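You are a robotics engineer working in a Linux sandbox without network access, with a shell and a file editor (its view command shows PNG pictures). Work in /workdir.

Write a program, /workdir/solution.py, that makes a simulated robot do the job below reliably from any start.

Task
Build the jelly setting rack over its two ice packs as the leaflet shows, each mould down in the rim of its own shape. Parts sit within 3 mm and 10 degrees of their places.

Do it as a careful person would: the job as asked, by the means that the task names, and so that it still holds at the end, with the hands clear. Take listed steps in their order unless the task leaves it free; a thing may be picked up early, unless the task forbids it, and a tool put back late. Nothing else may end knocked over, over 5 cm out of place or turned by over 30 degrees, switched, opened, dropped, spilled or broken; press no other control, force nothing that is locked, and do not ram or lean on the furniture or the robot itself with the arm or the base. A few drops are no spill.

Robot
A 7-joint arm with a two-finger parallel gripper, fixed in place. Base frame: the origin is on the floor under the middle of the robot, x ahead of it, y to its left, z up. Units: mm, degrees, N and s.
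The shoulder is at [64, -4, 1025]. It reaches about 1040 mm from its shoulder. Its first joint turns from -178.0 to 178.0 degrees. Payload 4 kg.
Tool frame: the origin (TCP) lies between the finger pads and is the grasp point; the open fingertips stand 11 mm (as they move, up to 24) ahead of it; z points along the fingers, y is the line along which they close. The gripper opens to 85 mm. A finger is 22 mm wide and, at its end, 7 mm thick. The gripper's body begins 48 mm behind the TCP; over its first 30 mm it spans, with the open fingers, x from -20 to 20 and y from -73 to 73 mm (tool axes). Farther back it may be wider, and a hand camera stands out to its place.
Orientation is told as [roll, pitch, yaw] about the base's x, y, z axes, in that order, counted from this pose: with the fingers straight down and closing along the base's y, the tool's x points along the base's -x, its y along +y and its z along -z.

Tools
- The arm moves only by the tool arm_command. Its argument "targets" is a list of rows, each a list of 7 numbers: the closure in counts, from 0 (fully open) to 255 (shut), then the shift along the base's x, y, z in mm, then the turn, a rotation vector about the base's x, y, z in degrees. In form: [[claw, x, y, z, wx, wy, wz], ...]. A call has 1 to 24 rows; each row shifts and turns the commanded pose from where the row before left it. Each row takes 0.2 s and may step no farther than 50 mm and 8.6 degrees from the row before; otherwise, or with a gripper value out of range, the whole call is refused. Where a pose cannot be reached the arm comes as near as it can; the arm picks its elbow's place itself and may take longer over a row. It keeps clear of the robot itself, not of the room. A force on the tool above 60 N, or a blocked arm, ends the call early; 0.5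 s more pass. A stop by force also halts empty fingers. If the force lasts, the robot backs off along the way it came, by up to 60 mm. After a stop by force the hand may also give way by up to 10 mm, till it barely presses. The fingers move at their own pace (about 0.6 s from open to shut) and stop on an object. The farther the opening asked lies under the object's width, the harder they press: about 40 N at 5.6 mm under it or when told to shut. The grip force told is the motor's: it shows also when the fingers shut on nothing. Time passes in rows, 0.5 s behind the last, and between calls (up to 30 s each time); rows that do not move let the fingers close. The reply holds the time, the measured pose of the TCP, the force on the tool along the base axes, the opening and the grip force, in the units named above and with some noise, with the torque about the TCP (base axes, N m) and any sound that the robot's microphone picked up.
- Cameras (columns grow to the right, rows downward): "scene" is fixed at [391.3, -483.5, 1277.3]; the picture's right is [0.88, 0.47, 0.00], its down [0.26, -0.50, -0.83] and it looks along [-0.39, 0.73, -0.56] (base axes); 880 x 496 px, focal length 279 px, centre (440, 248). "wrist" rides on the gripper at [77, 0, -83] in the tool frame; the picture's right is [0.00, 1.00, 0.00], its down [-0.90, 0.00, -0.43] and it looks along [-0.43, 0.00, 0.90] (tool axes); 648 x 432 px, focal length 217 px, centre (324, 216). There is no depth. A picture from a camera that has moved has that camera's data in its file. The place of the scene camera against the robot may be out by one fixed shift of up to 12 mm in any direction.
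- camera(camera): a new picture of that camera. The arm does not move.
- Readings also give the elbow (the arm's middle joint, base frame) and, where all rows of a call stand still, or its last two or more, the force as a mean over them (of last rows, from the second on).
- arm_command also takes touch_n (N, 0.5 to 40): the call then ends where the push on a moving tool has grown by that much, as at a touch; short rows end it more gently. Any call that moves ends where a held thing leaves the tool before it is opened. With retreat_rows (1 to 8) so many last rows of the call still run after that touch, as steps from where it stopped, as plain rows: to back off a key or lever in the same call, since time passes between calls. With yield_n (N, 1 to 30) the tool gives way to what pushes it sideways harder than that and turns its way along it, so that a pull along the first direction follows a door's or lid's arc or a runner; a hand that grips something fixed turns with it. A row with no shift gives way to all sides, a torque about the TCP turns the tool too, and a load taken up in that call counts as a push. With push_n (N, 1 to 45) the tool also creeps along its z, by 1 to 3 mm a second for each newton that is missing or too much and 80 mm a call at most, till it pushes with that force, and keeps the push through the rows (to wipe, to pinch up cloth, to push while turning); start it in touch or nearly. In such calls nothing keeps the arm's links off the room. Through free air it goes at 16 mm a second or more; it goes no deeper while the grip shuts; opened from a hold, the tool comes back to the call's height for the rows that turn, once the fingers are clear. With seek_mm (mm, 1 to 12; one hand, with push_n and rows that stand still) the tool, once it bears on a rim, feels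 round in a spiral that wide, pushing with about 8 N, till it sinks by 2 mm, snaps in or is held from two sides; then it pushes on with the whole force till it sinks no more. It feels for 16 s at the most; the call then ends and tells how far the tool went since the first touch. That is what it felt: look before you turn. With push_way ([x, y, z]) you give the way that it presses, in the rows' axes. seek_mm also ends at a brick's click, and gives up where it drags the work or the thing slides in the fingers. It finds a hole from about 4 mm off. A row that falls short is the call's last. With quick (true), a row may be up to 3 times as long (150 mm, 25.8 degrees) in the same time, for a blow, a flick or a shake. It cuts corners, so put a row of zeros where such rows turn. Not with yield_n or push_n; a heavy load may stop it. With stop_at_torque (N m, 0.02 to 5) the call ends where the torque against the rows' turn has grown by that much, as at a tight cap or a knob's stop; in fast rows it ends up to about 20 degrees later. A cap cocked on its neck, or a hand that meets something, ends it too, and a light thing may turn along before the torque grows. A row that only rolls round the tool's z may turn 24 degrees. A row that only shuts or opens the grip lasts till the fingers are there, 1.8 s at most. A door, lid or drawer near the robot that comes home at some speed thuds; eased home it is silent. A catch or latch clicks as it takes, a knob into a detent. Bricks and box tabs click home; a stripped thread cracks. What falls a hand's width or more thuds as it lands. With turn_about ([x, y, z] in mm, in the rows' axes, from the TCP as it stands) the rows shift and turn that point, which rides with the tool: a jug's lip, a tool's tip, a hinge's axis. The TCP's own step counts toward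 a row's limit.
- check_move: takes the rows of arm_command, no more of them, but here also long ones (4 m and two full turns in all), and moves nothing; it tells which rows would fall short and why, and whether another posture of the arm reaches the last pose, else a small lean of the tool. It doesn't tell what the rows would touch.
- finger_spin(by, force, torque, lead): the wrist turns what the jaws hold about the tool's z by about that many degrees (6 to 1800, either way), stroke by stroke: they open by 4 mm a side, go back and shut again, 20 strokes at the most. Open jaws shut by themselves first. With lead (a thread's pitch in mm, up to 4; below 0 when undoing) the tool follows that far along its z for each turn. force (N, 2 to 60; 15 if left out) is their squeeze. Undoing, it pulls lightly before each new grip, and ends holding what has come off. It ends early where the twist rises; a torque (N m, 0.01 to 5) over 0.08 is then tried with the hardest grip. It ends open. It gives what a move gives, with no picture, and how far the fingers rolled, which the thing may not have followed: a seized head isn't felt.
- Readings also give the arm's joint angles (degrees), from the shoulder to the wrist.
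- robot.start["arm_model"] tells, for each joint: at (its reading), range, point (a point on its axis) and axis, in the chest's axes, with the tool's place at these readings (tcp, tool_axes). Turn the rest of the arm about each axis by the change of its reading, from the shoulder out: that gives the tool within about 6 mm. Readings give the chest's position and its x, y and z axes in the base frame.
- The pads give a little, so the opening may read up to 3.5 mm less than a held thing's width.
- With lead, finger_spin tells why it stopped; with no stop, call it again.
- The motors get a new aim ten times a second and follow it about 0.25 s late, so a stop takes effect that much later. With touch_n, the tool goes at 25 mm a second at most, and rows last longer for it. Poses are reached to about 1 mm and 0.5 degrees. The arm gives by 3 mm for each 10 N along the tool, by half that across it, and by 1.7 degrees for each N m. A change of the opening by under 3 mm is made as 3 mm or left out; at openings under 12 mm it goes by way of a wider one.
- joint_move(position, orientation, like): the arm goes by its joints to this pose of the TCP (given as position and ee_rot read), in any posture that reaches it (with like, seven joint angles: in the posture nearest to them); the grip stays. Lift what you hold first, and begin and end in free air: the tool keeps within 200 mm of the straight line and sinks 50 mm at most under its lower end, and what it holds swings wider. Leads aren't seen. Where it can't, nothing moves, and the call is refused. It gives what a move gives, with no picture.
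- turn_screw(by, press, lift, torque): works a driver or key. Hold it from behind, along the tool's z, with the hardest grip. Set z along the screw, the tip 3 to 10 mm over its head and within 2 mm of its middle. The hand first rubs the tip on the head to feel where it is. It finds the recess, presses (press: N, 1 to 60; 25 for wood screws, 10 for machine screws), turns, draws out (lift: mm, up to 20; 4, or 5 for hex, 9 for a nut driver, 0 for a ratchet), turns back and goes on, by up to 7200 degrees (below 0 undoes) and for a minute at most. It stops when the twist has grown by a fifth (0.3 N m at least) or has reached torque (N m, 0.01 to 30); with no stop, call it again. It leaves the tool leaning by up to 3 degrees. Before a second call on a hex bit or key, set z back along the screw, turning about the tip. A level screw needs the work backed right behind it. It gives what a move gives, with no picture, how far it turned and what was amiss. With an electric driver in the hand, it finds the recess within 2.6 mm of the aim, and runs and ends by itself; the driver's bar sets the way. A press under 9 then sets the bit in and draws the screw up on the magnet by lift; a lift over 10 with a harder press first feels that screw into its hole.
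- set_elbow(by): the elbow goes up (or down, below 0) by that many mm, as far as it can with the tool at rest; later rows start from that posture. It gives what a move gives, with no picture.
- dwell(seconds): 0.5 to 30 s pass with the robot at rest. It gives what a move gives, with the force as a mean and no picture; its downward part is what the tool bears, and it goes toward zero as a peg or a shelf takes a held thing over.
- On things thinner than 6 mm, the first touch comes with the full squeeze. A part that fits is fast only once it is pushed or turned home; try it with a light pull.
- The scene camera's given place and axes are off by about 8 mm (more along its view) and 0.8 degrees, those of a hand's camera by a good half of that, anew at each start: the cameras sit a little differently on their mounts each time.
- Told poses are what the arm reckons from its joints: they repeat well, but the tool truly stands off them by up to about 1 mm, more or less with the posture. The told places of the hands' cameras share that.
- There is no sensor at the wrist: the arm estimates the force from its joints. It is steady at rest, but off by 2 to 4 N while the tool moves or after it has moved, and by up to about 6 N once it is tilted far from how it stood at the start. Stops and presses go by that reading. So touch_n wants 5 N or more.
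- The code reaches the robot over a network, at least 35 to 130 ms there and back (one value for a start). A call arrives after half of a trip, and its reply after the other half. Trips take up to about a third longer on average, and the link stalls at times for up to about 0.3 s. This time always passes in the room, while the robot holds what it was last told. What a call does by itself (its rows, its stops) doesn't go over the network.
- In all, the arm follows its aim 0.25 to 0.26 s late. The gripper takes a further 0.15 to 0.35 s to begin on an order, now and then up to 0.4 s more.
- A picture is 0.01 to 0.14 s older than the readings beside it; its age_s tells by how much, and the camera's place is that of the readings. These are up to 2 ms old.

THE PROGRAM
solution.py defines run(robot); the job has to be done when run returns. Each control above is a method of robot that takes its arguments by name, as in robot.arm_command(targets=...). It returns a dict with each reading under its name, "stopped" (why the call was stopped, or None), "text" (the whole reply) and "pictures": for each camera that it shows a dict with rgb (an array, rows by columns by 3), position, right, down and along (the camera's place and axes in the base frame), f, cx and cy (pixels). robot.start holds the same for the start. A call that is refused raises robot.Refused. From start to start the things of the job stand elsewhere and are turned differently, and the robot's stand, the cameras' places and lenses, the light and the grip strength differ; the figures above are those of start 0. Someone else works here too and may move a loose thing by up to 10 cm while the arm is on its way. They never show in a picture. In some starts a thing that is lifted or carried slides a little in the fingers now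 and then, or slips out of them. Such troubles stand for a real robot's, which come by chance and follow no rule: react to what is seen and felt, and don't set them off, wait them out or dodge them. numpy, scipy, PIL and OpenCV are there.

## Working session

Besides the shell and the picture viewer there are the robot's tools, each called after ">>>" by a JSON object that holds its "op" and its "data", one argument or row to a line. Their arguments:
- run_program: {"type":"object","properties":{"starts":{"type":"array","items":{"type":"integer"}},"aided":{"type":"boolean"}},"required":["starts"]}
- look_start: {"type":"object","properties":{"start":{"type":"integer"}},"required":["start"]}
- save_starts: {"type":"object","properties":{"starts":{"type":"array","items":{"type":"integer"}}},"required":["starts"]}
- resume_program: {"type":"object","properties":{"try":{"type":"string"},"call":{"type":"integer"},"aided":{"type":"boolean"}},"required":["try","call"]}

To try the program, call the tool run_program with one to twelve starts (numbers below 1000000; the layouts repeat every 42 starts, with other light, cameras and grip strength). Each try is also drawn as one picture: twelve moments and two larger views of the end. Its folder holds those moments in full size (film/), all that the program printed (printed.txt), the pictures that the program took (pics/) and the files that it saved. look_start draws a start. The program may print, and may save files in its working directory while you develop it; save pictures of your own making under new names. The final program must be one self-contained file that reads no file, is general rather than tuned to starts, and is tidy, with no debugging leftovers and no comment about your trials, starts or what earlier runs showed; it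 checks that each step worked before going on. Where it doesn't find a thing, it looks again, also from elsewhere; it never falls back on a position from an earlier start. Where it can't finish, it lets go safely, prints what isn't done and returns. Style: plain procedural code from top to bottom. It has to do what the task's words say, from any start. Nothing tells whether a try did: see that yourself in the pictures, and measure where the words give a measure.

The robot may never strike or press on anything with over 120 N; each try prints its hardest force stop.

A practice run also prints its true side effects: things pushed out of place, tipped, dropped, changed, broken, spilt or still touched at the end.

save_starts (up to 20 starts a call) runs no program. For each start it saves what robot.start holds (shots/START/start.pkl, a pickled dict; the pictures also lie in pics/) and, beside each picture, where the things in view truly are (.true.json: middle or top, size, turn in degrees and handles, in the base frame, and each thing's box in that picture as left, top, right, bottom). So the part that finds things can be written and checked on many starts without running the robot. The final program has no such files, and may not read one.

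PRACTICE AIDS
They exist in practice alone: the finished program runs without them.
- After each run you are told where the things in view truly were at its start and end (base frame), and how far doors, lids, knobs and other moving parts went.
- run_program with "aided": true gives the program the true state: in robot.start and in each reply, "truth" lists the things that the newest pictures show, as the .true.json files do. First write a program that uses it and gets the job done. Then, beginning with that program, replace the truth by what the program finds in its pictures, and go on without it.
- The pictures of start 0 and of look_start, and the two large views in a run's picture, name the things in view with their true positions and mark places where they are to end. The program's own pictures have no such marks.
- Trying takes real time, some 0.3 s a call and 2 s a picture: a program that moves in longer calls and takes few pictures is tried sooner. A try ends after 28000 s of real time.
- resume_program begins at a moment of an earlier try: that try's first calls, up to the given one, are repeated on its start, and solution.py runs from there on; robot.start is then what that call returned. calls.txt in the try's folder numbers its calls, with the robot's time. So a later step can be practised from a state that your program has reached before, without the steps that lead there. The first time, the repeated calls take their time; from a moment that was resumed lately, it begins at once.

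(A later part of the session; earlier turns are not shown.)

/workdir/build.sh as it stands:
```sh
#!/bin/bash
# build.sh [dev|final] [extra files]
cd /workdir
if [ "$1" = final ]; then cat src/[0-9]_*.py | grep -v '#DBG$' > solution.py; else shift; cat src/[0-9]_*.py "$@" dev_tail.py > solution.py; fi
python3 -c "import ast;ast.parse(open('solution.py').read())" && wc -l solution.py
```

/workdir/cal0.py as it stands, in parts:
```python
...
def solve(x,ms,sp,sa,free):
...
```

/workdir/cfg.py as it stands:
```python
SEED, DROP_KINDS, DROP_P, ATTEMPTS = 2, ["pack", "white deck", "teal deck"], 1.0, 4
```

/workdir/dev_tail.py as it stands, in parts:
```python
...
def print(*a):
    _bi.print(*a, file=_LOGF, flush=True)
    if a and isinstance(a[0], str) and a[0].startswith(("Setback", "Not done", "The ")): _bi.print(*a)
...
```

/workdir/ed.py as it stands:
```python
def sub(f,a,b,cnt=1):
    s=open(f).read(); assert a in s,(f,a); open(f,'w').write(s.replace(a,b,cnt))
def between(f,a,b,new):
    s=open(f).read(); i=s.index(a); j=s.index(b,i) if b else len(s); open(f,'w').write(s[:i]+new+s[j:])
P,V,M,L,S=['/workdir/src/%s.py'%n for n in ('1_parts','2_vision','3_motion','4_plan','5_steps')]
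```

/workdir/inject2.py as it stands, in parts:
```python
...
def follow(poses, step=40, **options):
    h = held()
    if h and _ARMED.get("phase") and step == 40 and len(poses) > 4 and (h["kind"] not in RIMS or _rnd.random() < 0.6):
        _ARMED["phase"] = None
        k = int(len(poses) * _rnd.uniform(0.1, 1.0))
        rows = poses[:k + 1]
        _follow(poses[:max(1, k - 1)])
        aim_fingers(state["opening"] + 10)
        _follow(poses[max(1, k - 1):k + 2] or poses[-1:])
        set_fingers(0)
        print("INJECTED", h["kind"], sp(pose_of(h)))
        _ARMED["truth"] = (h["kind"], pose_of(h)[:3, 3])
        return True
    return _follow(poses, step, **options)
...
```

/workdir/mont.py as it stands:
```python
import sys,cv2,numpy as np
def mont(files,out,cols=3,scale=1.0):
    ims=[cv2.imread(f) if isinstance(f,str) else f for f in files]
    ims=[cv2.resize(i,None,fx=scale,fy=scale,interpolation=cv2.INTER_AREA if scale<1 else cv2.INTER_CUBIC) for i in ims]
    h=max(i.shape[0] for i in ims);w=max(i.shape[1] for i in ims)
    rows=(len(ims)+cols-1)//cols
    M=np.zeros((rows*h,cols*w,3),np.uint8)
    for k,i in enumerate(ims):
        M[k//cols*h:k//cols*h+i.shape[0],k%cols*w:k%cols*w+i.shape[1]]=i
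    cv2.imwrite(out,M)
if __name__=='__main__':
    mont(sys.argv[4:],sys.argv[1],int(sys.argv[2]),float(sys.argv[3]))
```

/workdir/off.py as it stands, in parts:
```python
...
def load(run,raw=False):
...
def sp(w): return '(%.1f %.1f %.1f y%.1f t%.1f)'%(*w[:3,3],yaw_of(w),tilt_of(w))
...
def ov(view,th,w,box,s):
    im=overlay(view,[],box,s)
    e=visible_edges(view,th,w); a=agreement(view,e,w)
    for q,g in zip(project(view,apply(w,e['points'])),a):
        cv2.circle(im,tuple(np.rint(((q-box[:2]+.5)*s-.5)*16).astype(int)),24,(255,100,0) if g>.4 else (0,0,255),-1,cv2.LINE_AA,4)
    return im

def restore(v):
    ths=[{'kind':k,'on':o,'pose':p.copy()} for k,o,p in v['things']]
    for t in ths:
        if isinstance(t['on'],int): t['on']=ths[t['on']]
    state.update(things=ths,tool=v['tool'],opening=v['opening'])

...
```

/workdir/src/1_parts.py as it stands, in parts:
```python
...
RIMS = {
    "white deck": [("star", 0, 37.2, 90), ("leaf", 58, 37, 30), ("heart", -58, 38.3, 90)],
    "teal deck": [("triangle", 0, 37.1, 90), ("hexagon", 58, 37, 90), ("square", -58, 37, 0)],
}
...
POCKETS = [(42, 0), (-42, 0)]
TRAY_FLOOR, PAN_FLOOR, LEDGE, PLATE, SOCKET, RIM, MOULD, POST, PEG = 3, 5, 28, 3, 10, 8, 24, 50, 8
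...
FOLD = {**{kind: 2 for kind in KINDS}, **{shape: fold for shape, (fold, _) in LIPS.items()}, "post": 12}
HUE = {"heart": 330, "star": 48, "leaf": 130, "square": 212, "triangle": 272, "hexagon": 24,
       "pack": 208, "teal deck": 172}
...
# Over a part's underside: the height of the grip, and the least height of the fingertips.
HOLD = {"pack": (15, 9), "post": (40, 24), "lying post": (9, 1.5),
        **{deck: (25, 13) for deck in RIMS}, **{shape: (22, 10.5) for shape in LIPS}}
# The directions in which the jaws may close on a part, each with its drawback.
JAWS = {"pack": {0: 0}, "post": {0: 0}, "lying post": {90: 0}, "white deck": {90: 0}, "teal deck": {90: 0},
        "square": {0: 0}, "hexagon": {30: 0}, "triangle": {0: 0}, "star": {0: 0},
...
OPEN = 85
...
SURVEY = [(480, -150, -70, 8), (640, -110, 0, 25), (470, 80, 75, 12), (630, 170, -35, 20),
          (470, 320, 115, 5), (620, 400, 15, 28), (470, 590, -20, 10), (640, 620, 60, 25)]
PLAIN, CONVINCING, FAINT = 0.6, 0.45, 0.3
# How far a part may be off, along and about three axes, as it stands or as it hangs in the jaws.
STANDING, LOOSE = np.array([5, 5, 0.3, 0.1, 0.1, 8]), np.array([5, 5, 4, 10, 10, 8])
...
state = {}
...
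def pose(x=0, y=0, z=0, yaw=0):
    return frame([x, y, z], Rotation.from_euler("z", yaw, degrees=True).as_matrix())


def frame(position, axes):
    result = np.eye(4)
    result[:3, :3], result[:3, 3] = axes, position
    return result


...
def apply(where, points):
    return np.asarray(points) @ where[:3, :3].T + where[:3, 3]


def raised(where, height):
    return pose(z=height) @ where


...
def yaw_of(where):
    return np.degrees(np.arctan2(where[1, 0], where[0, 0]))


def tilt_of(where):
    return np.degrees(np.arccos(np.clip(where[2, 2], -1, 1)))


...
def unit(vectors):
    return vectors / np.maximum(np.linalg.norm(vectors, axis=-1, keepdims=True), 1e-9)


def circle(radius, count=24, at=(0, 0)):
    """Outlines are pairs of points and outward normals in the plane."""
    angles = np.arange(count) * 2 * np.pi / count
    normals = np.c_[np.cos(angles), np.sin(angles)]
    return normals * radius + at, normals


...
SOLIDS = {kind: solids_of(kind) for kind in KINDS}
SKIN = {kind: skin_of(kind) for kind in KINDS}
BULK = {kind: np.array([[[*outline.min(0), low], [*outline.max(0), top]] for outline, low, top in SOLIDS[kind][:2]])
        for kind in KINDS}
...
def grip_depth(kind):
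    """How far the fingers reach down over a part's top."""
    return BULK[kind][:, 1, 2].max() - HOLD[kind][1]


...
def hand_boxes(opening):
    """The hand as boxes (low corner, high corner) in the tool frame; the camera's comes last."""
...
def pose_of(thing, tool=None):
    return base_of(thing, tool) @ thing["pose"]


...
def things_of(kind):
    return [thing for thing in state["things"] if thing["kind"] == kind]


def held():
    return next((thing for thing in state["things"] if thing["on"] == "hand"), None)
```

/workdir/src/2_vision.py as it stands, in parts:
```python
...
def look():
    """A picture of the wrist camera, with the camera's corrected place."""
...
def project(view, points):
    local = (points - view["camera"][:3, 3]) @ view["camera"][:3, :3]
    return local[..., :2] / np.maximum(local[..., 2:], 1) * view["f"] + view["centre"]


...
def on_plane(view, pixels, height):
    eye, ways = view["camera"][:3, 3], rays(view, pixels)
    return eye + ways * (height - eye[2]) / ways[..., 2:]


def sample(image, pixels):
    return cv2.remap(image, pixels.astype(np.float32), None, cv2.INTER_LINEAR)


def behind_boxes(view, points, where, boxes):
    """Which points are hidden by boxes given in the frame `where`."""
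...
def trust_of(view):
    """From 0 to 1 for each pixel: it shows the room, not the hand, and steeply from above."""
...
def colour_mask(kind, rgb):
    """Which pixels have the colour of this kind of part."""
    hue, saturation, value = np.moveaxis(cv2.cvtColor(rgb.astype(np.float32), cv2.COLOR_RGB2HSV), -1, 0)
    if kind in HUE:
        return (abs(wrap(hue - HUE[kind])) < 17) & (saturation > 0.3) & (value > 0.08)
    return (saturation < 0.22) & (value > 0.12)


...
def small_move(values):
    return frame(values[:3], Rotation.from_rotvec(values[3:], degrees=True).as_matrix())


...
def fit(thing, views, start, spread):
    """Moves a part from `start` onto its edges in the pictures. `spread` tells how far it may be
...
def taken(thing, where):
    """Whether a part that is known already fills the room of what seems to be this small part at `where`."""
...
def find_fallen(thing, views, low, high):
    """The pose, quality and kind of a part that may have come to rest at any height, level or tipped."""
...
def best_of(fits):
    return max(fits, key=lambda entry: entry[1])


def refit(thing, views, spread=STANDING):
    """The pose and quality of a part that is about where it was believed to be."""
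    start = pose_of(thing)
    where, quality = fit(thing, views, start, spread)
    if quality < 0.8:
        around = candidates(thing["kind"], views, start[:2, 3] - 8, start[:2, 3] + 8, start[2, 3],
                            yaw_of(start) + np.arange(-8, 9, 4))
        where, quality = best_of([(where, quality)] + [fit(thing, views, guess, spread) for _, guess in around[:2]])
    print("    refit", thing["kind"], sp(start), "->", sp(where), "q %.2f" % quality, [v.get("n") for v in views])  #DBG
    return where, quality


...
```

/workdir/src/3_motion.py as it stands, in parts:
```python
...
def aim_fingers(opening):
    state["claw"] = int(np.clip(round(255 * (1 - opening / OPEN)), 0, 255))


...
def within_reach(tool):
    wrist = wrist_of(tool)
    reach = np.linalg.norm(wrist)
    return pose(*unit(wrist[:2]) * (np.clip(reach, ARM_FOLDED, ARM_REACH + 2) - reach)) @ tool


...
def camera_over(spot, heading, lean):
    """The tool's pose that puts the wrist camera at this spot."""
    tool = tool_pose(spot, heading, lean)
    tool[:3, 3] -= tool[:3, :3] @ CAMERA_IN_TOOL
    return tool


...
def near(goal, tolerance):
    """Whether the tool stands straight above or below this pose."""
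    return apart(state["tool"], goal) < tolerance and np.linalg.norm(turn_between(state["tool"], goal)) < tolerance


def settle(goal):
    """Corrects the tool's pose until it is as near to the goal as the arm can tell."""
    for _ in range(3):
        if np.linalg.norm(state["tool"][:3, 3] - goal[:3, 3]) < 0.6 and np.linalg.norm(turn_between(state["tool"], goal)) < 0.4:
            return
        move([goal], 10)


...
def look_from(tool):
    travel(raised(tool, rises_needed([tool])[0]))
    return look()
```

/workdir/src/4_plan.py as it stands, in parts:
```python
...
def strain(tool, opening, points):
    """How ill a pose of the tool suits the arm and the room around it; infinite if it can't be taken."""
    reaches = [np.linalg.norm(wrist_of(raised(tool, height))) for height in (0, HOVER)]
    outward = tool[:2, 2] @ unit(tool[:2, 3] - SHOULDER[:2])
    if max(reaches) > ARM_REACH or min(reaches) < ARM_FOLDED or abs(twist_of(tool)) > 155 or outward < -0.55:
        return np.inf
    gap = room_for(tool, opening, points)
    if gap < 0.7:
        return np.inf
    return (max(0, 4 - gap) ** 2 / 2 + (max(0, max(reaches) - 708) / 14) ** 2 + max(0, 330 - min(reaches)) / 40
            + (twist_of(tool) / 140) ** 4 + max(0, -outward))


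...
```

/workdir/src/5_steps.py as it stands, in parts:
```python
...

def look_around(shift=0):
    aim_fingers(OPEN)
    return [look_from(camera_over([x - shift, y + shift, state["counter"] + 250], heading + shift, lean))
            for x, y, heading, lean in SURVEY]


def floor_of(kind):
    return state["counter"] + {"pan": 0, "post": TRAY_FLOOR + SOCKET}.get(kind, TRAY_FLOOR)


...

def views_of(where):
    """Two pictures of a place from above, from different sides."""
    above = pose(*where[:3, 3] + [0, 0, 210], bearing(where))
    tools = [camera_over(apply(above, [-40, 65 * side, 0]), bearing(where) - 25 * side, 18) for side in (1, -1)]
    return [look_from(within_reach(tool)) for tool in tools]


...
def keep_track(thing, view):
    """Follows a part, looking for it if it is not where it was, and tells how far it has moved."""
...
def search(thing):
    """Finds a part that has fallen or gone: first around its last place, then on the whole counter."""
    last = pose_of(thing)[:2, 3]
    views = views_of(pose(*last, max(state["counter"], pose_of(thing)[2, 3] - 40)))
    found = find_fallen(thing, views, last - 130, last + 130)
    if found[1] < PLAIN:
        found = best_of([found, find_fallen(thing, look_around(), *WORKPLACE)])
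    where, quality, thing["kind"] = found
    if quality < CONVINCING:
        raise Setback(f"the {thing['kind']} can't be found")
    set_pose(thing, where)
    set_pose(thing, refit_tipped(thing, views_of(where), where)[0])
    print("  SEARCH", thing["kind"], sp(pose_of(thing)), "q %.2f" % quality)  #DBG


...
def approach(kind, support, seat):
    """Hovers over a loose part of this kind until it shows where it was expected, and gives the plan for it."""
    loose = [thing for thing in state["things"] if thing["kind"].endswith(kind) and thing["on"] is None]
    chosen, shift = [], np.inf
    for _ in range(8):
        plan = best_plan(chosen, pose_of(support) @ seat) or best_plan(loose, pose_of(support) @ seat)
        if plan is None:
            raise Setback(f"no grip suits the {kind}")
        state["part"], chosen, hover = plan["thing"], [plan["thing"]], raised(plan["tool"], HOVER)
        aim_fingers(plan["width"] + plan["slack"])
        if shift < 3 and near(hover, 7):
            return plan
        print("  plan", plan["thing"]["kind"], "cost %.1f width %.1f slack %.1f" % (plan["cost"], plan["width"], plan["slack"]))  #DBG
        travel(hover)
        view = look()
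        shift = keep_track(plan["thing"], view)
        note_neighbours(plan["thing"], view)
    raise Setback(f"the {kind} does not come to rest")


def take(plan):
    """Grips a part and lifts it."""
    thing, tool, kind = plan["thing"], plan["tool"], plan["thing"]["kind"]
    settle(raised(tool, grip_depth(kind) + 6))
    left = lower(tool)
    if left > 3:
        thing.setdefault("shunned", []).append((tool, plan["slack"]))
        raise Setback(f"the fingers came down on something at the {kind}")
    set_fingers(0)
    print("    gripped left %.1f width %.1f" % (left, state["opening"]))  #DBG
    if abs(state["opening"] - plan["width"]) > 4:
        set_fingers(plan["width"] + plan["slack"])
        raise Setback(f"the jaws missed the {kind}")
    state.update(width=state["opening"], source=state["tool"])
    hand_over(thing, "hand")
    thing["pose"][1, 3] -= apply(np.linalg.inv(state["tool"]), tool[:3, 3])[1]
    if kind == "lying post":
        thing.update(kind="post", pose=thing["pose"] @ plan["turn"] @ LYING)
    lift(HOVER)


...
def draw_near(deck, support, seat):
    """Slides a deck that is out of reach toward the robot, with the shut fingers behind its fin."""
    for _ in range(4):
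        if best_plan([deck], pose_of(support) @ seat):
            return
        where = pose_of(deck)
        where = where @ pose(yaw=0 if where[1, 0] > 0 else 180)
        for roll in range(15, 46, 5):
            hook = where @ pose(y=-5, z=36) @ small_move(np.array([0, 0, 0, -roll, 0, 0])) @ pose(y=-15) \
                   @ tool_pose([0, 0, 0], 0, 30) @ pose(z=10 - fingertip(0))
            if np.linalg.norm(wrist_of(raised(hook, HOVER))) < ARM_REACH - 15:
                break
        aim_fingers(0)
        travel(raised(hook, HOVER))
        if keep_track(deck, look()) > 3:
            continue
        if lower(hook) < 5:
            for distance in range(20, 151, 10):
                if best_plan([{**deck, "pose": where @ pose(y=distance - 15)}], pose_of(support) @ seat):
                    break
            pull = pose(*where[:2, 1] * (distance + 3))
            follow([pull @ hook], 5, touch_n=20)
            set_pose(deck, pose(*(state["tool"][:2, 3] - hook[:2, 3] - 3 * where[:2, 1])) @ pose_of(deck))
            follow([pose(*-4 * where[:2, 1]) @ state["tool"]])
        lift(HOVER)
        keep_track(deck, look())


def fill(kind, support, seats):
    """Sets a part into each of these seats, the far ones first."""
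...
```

View /workdir/view/a.png

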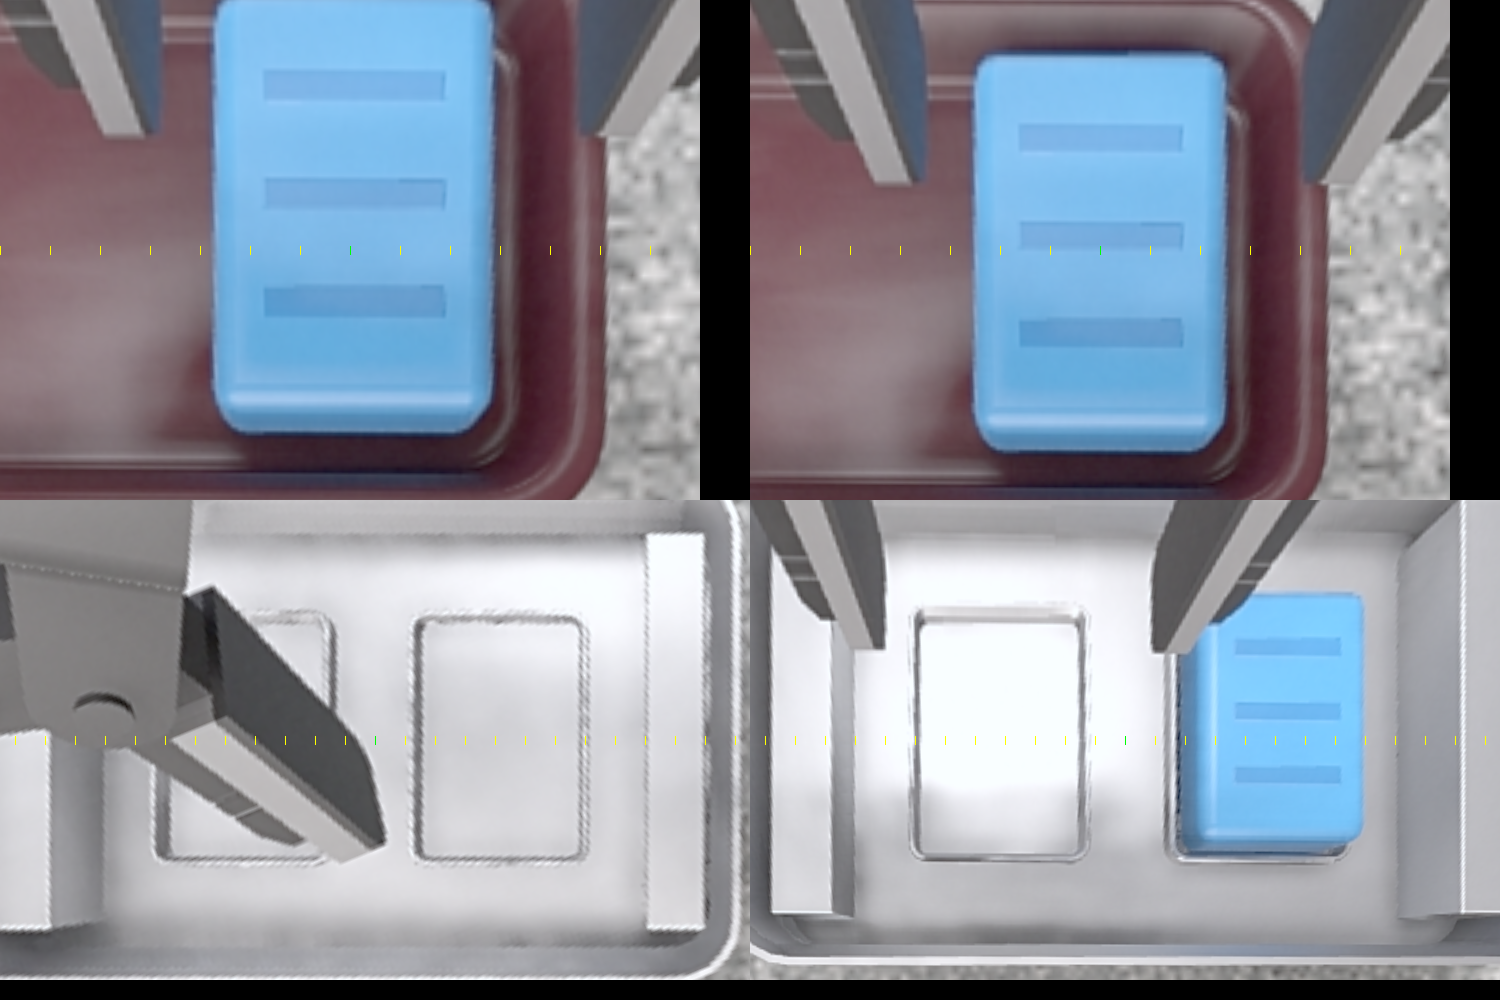

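```bash
cd /workdir; grep -n -E "fallen|SEARCH|LANDED|refit pack|nearby|Setback" runs/018_start4/log.txt | cut -c1-150 | head -50; echo; grep -n -E "fallen|SEARCH|LANDED|refit pa|nearby|Setback|CHECK" runs/018_start7/log.txt | cut -c1-150 | head -24
```

```text
34:    refit pack (485.3 337.4 743.1 y86.5 t0.0) -> (485.2 337.3 743.0 y86.4 t0.0) q 0.92 [8]
39:Setback: the hand was stopped on its way.
43:    fallen pack (519.7 391.1 778.4 y90.3 t8.9) 0.42
52:    fallen pack (490.0 413.1 743.6 y86.6 t1.0) 0.91
53:    fallen pack (579.3 346.4 771.4 y80.9 t25.9) 0.53
54:    fallen pack (570.1 347.1 790.2 y80.4 t17.1) 0.42
55:    fallen pack (483.5 457.0 796.1 y84.6 t12.1) 0.43
56:    fallen pack (631.1 -264.5 761.9 y16.5 t0.0) 0.44
59:  SEARCH pack (577.4 346.6 772.4 y80.2 t15.7) q 0.53
60:LANDED pack [649. 352. 798.] [([490.0, 414.0, 753.0], 0), ([580.0, 347.0, 774.0], 46)]
64:    refit pack (490.1 413.3 743.1 y86.3 t0.0) -> (489.8 413.4 743.2 y86.4 t0.0) q 0.92 [21]
79:    refit pack (577.4 346.6 772.4 y80.2 t15.7) -> (575.7 348.6 772.5 y77.1 t15.7) q 0.34 [25]
82:    refit pack (577.4 346.6 772.4 y80.2 t15.7) -> (576.7 346.9 772.8 y80.8 t15.7) q 0.34 [25, 26, 27]
86:    refit pack (576.7 346.9 772.4 y80.8 t15.7) -> (575.5 348.9 772.5 y76.8 t15.7) q 0.36 [28]
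89:    refit pack (576.7 346.9 772.4 y80.8 t15.7) -> (574.7 346.5 772.6 y78.5 t0.0) q 0.35 [28, 29, 30]
93:    refit pack (574.7 346.5 772.4 y79.1 t15.7) -> (575.2 348.3 772.6 y78.0 t15.7) q 0.36 [31]
96:    refit pack (574.7 346.5 772.4 y79.1 t15.7) -> (574.8 346.0 772.6 y79.5 t0.0) q 0.34 [31, 32, 33]
100:    refit pack (574.8 346.0 772.4 y80.1 t15.7) -> (573.4 346.6 772.5 y83.2 t15.7) q 0.36 [34]
103:    refit pack (574.8 346.0 772.4 y80.1 t15.7) -> (575.4 347.0 772.5 y81.2 t15.7) q 0.35 [34, 35, 36]
107:    refit pack (575.4 347.0 772.4 y81.2 t15.7) -> (575.1 348.2 772.5 y78.2 t15.7) q 0.34 [37]
110:    refit pack (575.4 347.0 772.4 y81.2 t15.7) -> (575.6 347.0 772.7 y81.0 t15.7) q 0.33 [37, 38, 39]
114:    refit pack (575.6 347.0 772.4 y81.0 t15.7) -> (575.7 349.6 772.5 y75.8 t15.7) q 0.36 [40]
117:    refit pack (575.6 347.0 772.4 y81.0 t15.7) -> (575.9 347.1 772.8 y81.1 t15.7) q 0.34 [40, 41, 42]
121:    refit pack (575.9 347.1 772.4 y81.1 t15.7) -> (575.4 349.1 772.5 y76.8 t15.7) q 0.35 [43]
124:    refit pack (575.9 347.1 772.4 y81.1 t15.7) -> (574.4 346.4 772.5 y79.3 t0.0) q 0.34 [43, 44, 45]
128:    refit pack (574.4 346.4 772.4 y79.9 t15.7) -> (574.7 348.1 772.5 y79.8 t15.6) q 0.39 [46]
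131:    refit pack (574.4 346.4 772.4 y79.9 t15.7) -> (574.9 347.1 772.6 y81.5 t15.7) q 0.35 [46, 47, 48]
133:Setback: the pack does not come to rest.
136:    fallen pack (576.0 347.0 774.2 y80.7 t10.3) 0.42
137:    fallen pack (570.5 347.4 791.4 y78.9 t19.2) 0.43
138:    fallen pack (677.2 354.1 745.7 y77.5 t2.2) 0.77
139:    fallen pack (671.8 344.6 774.3 y79.0 t6.4) 0.49
148:    fallen pack (573.3 347.3 763.7 y81.2 t0.0) 0.54
149:    fallen pack (586.3 344.8 766.0 y78.8 t43.8) 0.86
150:    fallen pack (572.4 347.4 792.8 y80.7 t12.1) 0.40
151:    fallen pack (631.8 -268.0 757.9 y18.1 t8.5) 0.41
152:    fallen pack (630.9 -268.8 755.7 y14.4 t0.0) 0.42
155:  SEARCH pack (580.7 346.1 770.2 y78.1 t16.4) q 0.86
159:    refit pack (580.7 346.1 770.2 y78.1 t16.4) -> (582.1 346.2 770.2 y77.0 t16.4) q 0.28 [61]
162:    refit pack (580.7 346.1 770.2 y78.1 t16.4) -> (581.4 345.7 769.6 y77.9 t16.4) q 0.40 [61, 62, 63]
166:    refit pack (581.4 345.7 770.2 y77.9 t16.4) -> (582.2 346.2 770.2 y76.8 t16.4) q 0.28 [64]
169:    refit pack (581.4 345.7 770.2 y77.9 t16.4) -> (581.4 346.0 769.8 y78.2 t16.4) q 0.41 [64, 65, 66]
173:    refit pack (581.4 346.0 770.2 y78.2 t16.4) -> (582.4 346.1 770.1 y76.8 t16.4) q 0.26 [67]
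176:    refit pack (581.4 346.0 770.2 y78.2 t16.4) -> (581.8 346.0 769.8 y78.2 t16.4) q 0.39 [67, 68, 69]
180:    refit pack (581.8 346.0 770.2 y78.2 t16.4) -> (582.3 346.6 770.1 y76.4 t16.4) q 0.30 [70]
183:    refit pack (581.8 346.0 770.2 y78.2 t16.4) -> (581.5 345.9 769.7 y78.0 t16.4) q 0.40 [70, 71, 72]
187:    refit pack (581.5 345.9 770.2 y78.0 t16.4) -> (581.8 346.2 770.1 y76.3 t16.4) q 0.23 [73]
190:    refit pack (581.5 345.9 770.2 y78.0 t16.4) -> (581.3 346.1 769.9 y77.6 t16.4) q 0.39 [73, 74, 75]
194:    refit pack (581.3 346.1 770.2 y77.6 t16.4) -> (582.0 346.2 770.2 y76.7 t16.4) q 0.27 [76]
197:    refit pack (581.3 346.1 770.2 y77.6 t16.4) -> (581.5 346.1 769.8 y77.6 t16.4) q 0.40 [76, 77, 78]

34:    refit pack (530.0 231.6 742.7 y89.8 t0.0) -> (529.9 231.6 742.8 y89.9 t0.0) q 0.93 [8]
39:Setback: the hand was stopped on its way.
43:    fallen pack (530.0 232.1 743.3 y88.2 t0.0) 0.94
44:    fallen pack (530.0 232.1 743.3 y88.2 t0.0) 0.94
45:    fallen pack (530.2 307.3 743.8 y89.7 t0.7) 0.95
46:    fallen pack (530.1 232.0 743.5 y88.2 t0.0) 0.94
47:    fallen pack (530.6 312.4 755.5 y89.3 t25.6) 0.64
48:    fallen pack (530.3 231.8 743.5 y88.1 t1.6) 0.94
51:  SEARCH pack (530.0 232.1 743.6 y88.3 t0.1) q 0.94
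52:LANDED pack [586. 240. 796.] [([530.0, 308.0, 753.0], 0), ([530.0, 233.0, 753.0], 0)]
56:    refit pack (530.2 307.5 742.7 y89.9 t0.0) -> (530.0 307.4 742.8 y89.9 t0.0) q 0.93 [13]
62:    refit pan (701.5 217.1 739.7 y94.4 t0.0) -> (701.3 217.1 739.6 y94.4 t0.0) q 0.96 [14]
65:    refit pan (701.3 217.1 739.7 y94.4 t0.0) -> (701.3 217.3 739.4 y94.4 t0.1) q 0.89 [15, 16]
66:  CHECK pack [-0.3 -0.4 -1.3] turn -0.3 tilt 0.1 q 0.92 15
70:    refit pack (530.0 232.1 743.6 y88.3 t0.1) -> (530.4 232.2 743.5 y88.4 t0.0) q 0.92 [17]
75:Setback: the hand was stopped on its way.
79:    fallen pack (698.7 257.8 745.7 y93.6 t2.5) 0.92
80:    fallen pack (702.1 257.1 750.6 y93.2 t13.7) 0.69
89:    fallen pack (692.3 256.0 757.3 y90.0 t11.2) 0.47
90:LANDED pack [679. 184. 796.] [([699.0, 259.0, 755.0], 0), ([640.0, 198.0, 782.0], 54)]
91:Setback: the pack can't be found.
94:    fallen pack (698.5 257.9 745.4 y94.0 t2.4) 0.92
95:    fallen pack (699.4 259.9 743.6 y94.6 t2.7) 0.90
104:    fallen pack (693.8 256.3 754.9 y92.0 t9.0) 0.51
```

```bash
cd /workdir; cp -r src src_v5; cat > e1.py <<'E'
from ed import *
between(V,'def refit_tipped','def refit_held','''def best_from(thing, views, starts):
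    """The best fit from these poses; the better half goes on into each further round."""
    fits = [(start, 0) for start in starts]
    for count in (len(fits), 4, 2):
        fits = sorted((fit(thing, views, where, LOOSE) for where, _ in fits[:count]), key=lambda entry: -entry[1])
    return fits[0]


def refit_tipped(thing, views, start):
    """The pose and quality of a part that may lean on something or stand on top of it."""
    flat = pose(*start[:3, 3], yaw_of(start))
    top = flat @ pose(z=SOLIDS[thing["kind"]][0][2])
    tip = 4 if thing["kind"] in RIMS else 14
    moves = [[0, 0, 8, 0, 0, 0]] + [[0, 0, 4, tip * x, tip * y, 0] for x, y in circle(1, 6)[0]]
    tipped = best_from(thing, views, [start] + [top @ small_move(move) @ np.linalg.inv(top) @ flat for move in moves])
    level = fit(thing, views, flat, LOOSE * [1, 1, 1, 0.01, 0.01, 1])
    return max(level, tipped, key=lambda entry: entry[1] - 0.006 * min(tilt_of(entry[0]), 20))


def find_by_colour(thing, views):
    """The pose, quality and kind of a part that may lean steeply, sought where its colour shows
    in two pictures and no known part accounts for it."""
    kind, normal, pull = thing["kind"], np.zeros((3, 3)), np.zeros(3)
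    for view in views:
        pixels = np.argwhere(colour_mask(kind, view["rgb"]) & (trust_of(view) > 0))[::7, ::-1]
        spots = on_plane(view, pixels, state["counter"] - 10)
        for other in state["things"]:
            if other is not thing and other["kind"] in HUE:
                spots = spots[~behind_boxes(view, spots, pose_of(other), BULK[other["kind"]] + [[-3], [3]])]
        if len(spots) < 20:
            return pose_of(thing), 0, kind
        eye = view["camera"][:3, 3]
        way = unit(np.median(spots, 0) - eye)
        across = np.eye(3) - np.outer(way, way)
        normal, pull = normal + across, pull + across @ eye
    middle, below = np.linalg.solve(normal, pull), pose(z=-SOLIDS[kind][0][2] / 2)
    tips = [(0, 0)] + [tip * way for tip in (20, 40, 60, 80) for way in circle(1, 4)[0]]
    starts = [pose(*middle, yaw) @ small_move([0, 0, 0, *tip, 0]) @ below
              for yaw, tip in product(np.arange(0, 360 / FOLD[kind], 15), tips)]
    where, quality = best_from(thing, views, starts)
    print("    by colour", kind, middle.round(0), sp(where), "%.2f" % quality)  #DBG
    return where, 0 if taken(thing, where) else quality, kind


''')
E
python3 e1.py; cat > t12.py <<'E'
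from off import *
V=load(sys.argv[1]); i=int(sys.argv[2]); kind=sys.argv[3]
restore(V[i]); 
for t in things_of(kind): print(sp(pose_of(t)), t['on'] is None)
th=max([t for t in things_of(kind) if t['on'] is None],key=lambda t:pose_of(t)[2,3])
t0=time.time(); r=find_by_colour(th,V[i:i+2]); print(time.time()-t0, apply(r[0],[0,0,10]))
mont([ov(v,th,r[0],np.array([0,0,648,432]),1.2) for v in V[i:i+2]],'view/a.png',2,1)
E
python3 t12.py 018_start4 9 pack; python3 t12.py 018_start1 9 pack;  python3 t12.py 018_start7 18 pack
```

```text
(490.1 413.3 743.1 y86.3 t0.0) True
(649.5 352.3 798.4 y78.3 t0.1) True
    by colour pack [586. 342. 761.] (580.3 340.9 736.0 y75.7 t23.5) 0.42
7.826936483383179 [584.3  341.37 745.13]
(380.5 357.2 743.2 y90.0 t0.0) True
(508.4 301.8 797.0 y91.3 t0.2) True
    by colour pack [468. 293. 738.] (459.9 294.9 750.2 y90.5 t15.4) 0.93
7.249539613723755 [462.56 295.33 759.89]
(698.5 258.9 744.7 y94.1 t0.0) False
(679.5 183.8 796.6 y93.2 t0.1) True
    by colour pack [635. 199. 788.] (632.1 197.0 776.1 y93.4 t53.0) 0.93
7.9319963455200195 [640.07 197.71 782.13]Traceback (most recent call last):
  File "/workdir/t12.py", line 7, in <module>
    mont([ov(v,th,r[0],np.array([0,0,648,432]),1.2) for v in V[i:i+2]],'view/a.png',2,1)
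          ~~^^^^^^^^^^^^^^^^^^^^^^^^^^^^^^^^^^^^^^^
  File "/workdir/off.py", line 45, in ov
    im=overlay(view,[],box,s)
  File "/workdir/off.py", line 26, in overlay
    x0,y0,x1,y1=box or (0,0,648,432)
                ^^^^^^^^^^^^^^^^^^^^
ValueError: The truth value of an array with more than one element is ambiguous. Use a.any() or a.all()
Traceback (most recent call last):
  File "/workdir/t12.py", line 7, in <module>
    mont([ov(v,th,r[0],np.array([0,0,648,432]),1.2) for v in V[i:i+2]],'view/a.png',2,1)
          ~~^^^^^^^^^^^^^^^^^^^^^^^^^^^^^^^^^^^^^^^
  File "/workdir/off.py", line 45, in ov
    im=overlay(view,[],box,s)
  File "/workdir/off.py", line 26, in overlay
    x0,y0,x1,y1=box or (0,0,648,432)
                ^^^^^^^^^^^^^^^^^^^^
ValueError: The truth value of an array with more than one element is ambiguous. Use a.any() or a.all()
Traceback (most recent call last):
  File "/workdir/t12.py", line 7, in <module>
    mont([ov(v,th,r[0],np.array([0,0,648,432]),1.2) for v in V[i:i+2]],'view/a.png',2,1)
          ~~^^^^^^^^^^^^^^^^^^^^^^^^^^^^^^^^^^^^^^^
  File "/workdir/off.py", line 45, in ov
    im=overlay(view,[],box,s)
  File "/workdir/off.py", line 26, in overlay
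    x0,y0,x1,y1=box or (0,0,648,432)
                ^^^^^^^^^^^^^^^^^^^^
ValueError: The truth value of an array with more than one element is ambiguous. Use a.any() or a.all()
```

```bash
cd /workdir; sed -i 's/x0,y0,x1,y1=box or (0,0,648,432)/x0,y0,x1,y1=(0,0,648,432) if box is None else box/' off.py; cat > e1.py <<'E'
from ed import *
between(V,'def find_by_colour','def refit_held','''def find_by_colour(thing, views):
    """The pose, quality and kind of a part that may lean steeply, sought where its colour shows
    in two pictures and no known part accounts for it."""
    kind, normal, pull, gaps = thing["kind"], np.zeros((3, 3)), np.zeros(3), []
    for view in views:
        mask, eye = colour_mask(kind, view["rgb"]), view["camera"][:3, 3]
        spots = on_plane(view, np.argwhere(mask & (trust_of(view) > 0))[::7, ::-1], state["counter"] - 10)
        for other in state["things"]:
            if other is not thing and other["kind"] in HUE:
                spots = spots[~behind_boxes(view, spots, pose_of(other), BULK[other["kind"]] + [[-3], [3]])]
        if len(spots) < 20:
            return pose_of(thing), 0, kind
        way = unit(np.median(spots, 0) - eye)
        across = np.eye(3) - np.outer(way, way)
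        normal, pull = normal + across, pull + across @ eye
        gap = cv2.distanceTransform(np.uint8(~mask), cv2.DIST_L2, 3)
        gaps.append(np.minimum(gap, np.where(trust_of(view) > 0, np.float32(12), np.float32(2))))
    low, high = BULK[kind][0]
    corners = 0.9 * np.array(list(product(*zip(low - high, high - low)))) / 2
    draws = np.random.default_rng(0).uniform(-1, 1, (30000, 6))
    middles = np.linalg.solve(normal, pull) + draws[:, :3] * [12, 12, 25]
    axes = Rotation.from_euler("ZXY", draws[:, 3:] * [180, 70, 70], degrees=True).as_matrix()
    points = middles[:, None] + corners @ axes.transpose(0, 2, 1)
    misses = sum(sample(gap, project(view, points)).sum(1) for view, gap in zip(views, gaps))
    starts = [frame(middles[i], axes[i]) @ pose(*-(low + high) / 2) for i in np.argsort(misses)[:100]]
    where, quality = best_from(thing, views, starts)
    print("    by colour", kind, np.linalg.solve(normal, pull).round(0), sp(where), "%.2f" % quality)  #DBG
    return where, 0 if taken(thing, where) else quality, kind


''')
E
python3 e1.py;  python3 t12.py 018_start1 9 pack;  python3 t12.py 018_start7 18 pack; python3 t12.py 018_start4 9 pack
```

```text
(380.5 357.2 743.2 y90.0 t0.0) True
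(508.4 301.8 797.0 y91.3 t0.2) True
    by colour pack [468. 293. 738.] (460.0 295.3 750.2 y90.1 t15.1) 0.94
4.075779676437378 [462.57 295.34 759.81]
(698.5 258.9 744.7 y94.1 t0.0) False
(679.5 183.8 796.6 y93.2 t0.1) True
    by colour pack [635. 199. 788.] (632.1 197.0 776.1 y93.4 t53.0) 0.93
4.398710250854492 [640.07 197.71 782.13]
(490.1 413.3 743.1 y86.3 t0.0) True
(649.5 352.3 798.4 y78.3 t0.1) True
    by colour pack [586. 342. 761.] (586.4 344.6 766.8 y-102.6 t44.7) 0.92
4.305146217346191 [579.52 346.2  773.91]
```

View /workdir/view/a.png

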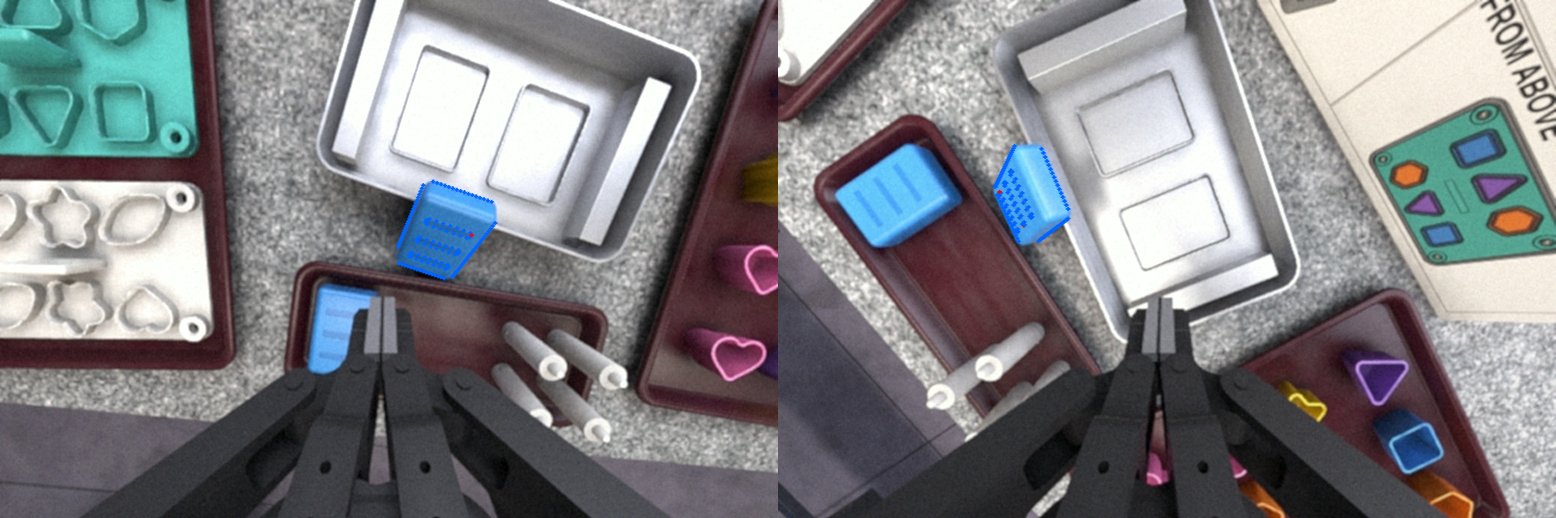

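```bash
cd /workdir; cat > e1.py <<'E'
from ed import *
sub(V,'''    low, high = BULK[kind][0]
    corners = 0.9 * np.array(list(product(*zip(low - high, high - low)))) / 2
    draws = np.random.default_rng(0).uniform(-1, 1, (30000, 6))
    middles = np.linalg.solve(normal, pull) + draws[:, :3] * [12, 12, 25]
    axes = Rotation.from_euler("ZXY", draws[:, 3:] * [180, 70, 70], degrees=True).as_matrix()
    points = middles[:, None] + corners @ axes.transpose(0, 2, 1)
    misses = sum(sample(gap, project(view, points)).sum(1) for view, gap in zip(views, gaps))
    starts = [frame(middles[i], axes[i]) @ pose(*-(low + high) / 2) for i in np.argsort(misses)[:100]]
    where, quality = best_from(thing, views, starts)
''','''    body = SKIN[kind] - SKIN[kind].mean(0)
    corners = 0.9 * body[(body @ np.transpose(list(product((1, -1), repeat=3)))).argmax(0)]
    draws = np.random.default_rng(0).uniform(-1, 1, (30000, 6))
    middles = np.linalg.solve(normal, pull) + draws[:, :3] * [12, 12, 25]
    axes = Rotation.from_euler("ZXY", draws[:, 3:] * [180, 70, 70], degrees=True).as_matrix()
    points = middles[:, None] + corners @ axes.transpose(0, 2, 1)
    misses = sum(sample(gap, project(view, points)).sum(1) for view, gap in zip(views, gaps))
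    starts = [frame(middles[i], axes[i]) @ pose(*-SKIN[kind].mean(0)) for i in np.argsort(misses)[:100]]
    where, quality = best_from(thing, views, starts)
''')
sub(S,'''    if found[1] < PLAIN:
        found = best_of([found, find_fallen(thing, look_around()''','''    if found[1] < SURE and thing["kind"] in HUE:
        found = best_of([found, find_by_colour(thing, views)])
    if found[1] < PLAIN:
        found = best_of([found, find_fallen(thing, look_around()''')
sub(P,'PLAIN, CONVINCING, FAINT = 0.6, 0.45, 0.3','# How well the edges of a fitted part show in the pictures, from 0 to 1.\nSURE, PLAIN, CONVINCING, FAINT = 0.8, 0.6, 0.45, 0.3')
sub(V,'    if quality < 0.8:','    if quality < SURE:')
sub(P,'HOLD = {"pack": (15, 9)','HOLD = {"pack": (15, 6.5)')
sub(P,'JAWS = {"pack": {0: 0}, "post"','JAWS = {"pack": {0: 0, 90: 4}, "post"')
sub(L,'''    if gap < 0.7:
''','''    lowest = tool[2, 3] + (hand_boxes(opening) * tool[2, :3]).min(1).sum(1).min()
    if gap < 0.7 or lowest < state["counter"] - 0.5:
''')
sub(S,'    chosen, shift = [], np.inf\n','    chosen, shift = [state["part"]] if state["part"] else [], np.inf\n')
sub(S,'    settle(raised(tool, grip_depth(kind) + 6))\n','    settle(pose(*pose_of(thing)[:3, 2] * (grip_depth(kind) + 6)) @ tool)\n')
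sub(S,'''def views_of(where):
    """Two pictures of a place from above, from different sides."""
''','''def views_of(where):
    """Two pictures of a place from above, from different sides."""
    aim_fingers(OPEN)
''')
E
python3 e1.py;  python3 t12.py 018_start1 9 pack;  python3 t12.py 018_start7 18 pack; python3 t12.py 018_start4 9 pack; cat inject3.py; grep -n "views_of(" src/5_steps.py
```

```text
(380.5 357.2 743.2 y90.0 t0.0) True
(508.4 301.8 797.0 y91.3 t0.2) True
    by colour pack [468. 293. 738.] (460.0 295.3 750.2 y90.1 t15.1) 0.94
4.181282043457031 [462.57 295.34 759.81]
(698.5 258.9 744.7 y94.1 t0.0) False
(679.5 183.8 796.6 y93.2 t0.1) True
    by colour pack [635. 199. 788.] (632.1 197.0 776.1 y93.4 t53.0) 0.93
3.9587717056274414 [640.07 197.71 782.13]
(490.1 413.3 743.1 y86.3 t0.0) True
(649.5 352.3 798.4 y78.3 t0.1) True
    by colour pack [586. 342. 761.] (586.4 344.6 766.8 y-102.6 t44.7) 0.92
6.484467506408691 [579.52 346.2  773.91]


# ---- test only: short runs with the heavy parts
def build():
    (pan,), (white,), (teal,) = (things_of(kind) for kind in ("pan", "white deck", "teal deck"))
    fill("pack", pan, [pose(x, y, PAN_FLOOR) for x, y in POCKETS])
    fill("white deck", pan, [pose(z=LEDGE)])
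    fill("post", white, [pose(x, y, SOCKET) for x, y in SOCKETS])
    review(white)
    fill("teal deck", white, [pose(z=SOCKET + POST)])
45:def views_of(where):
86:        where, quality = locate(thing, [view, *views_of(old)])
98:    views = views_of(pose(*last, max(state["counter"], pose_of(thing)[2, 3] - 40)))
108:    set_pose(thing, refit_tipped(thing, views_of(where), where)[0])
219:    if not seated(thing, support, seat, views) and not seated(thing, support, seat, views + views_of(pose_of(thing))):
275:                        and seated(state["part"], support, seat, views_of(where)):
290:    views = views_of(pose_of(deck))
292:        if not seated(thing, deck, thing["seat"], views) and not seated(thing, deck, thing["seat"], views_of(pose_of(thing))):
295:            views = views_of(pose_of(deck))
```

```bash
cd /workdir; cat > e1.py <<'E'
from ed import *
sub(S,'''different sides."""
    aim_fingers(OPEN)
''','''different sides."""
''')
sub(S,'    return [look_from(within_reach(tool)) for tool in tools]\n','    return pictures_from([within_reach(tool) for tool in tools])\n')
between(S,'def look_around','def floor_of','''def pictures_from(tools):
    if not held():
        aim_fingers(OPEN)
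    return [look_from(tool) for tool in tools]


def look_around(shift=0):
    return pictures_from([camera_over([x - shift, y + shift, state["counter"] + 250], heading + shift, lean)
                          for x, y, heading, lean in SURVEY])


''')
sub(S,'        if keep_track(deck, look()) > 3:\n','        if keep_track(deck, look()) > 3 or not near(hook, 7):\n')
E
python3 e1.py; cat > inject4.py <<'E'


# ---- test only: packs only, dropped several times each
def build():
    (pan,) = things_of("pan")
    fill("pack", pan, [pose(x, y, PAN_FLOOR) for x, y in POCKETS])
E
sed -i 's/_rnd.uniform(0.1, 1.0)/_rnd.uniform(*SPAN)/' inject2.py
echo 'SEED, DROP_KINDS, DROP_P, ATTEMPTS, SPAN = 5, ["pack"], 1.0, 5, (0.4, 0.9)' > cfg.py; ./build.sh dev cfg.py inject2.py inject4.py
```

```text
1453 solution.py
```

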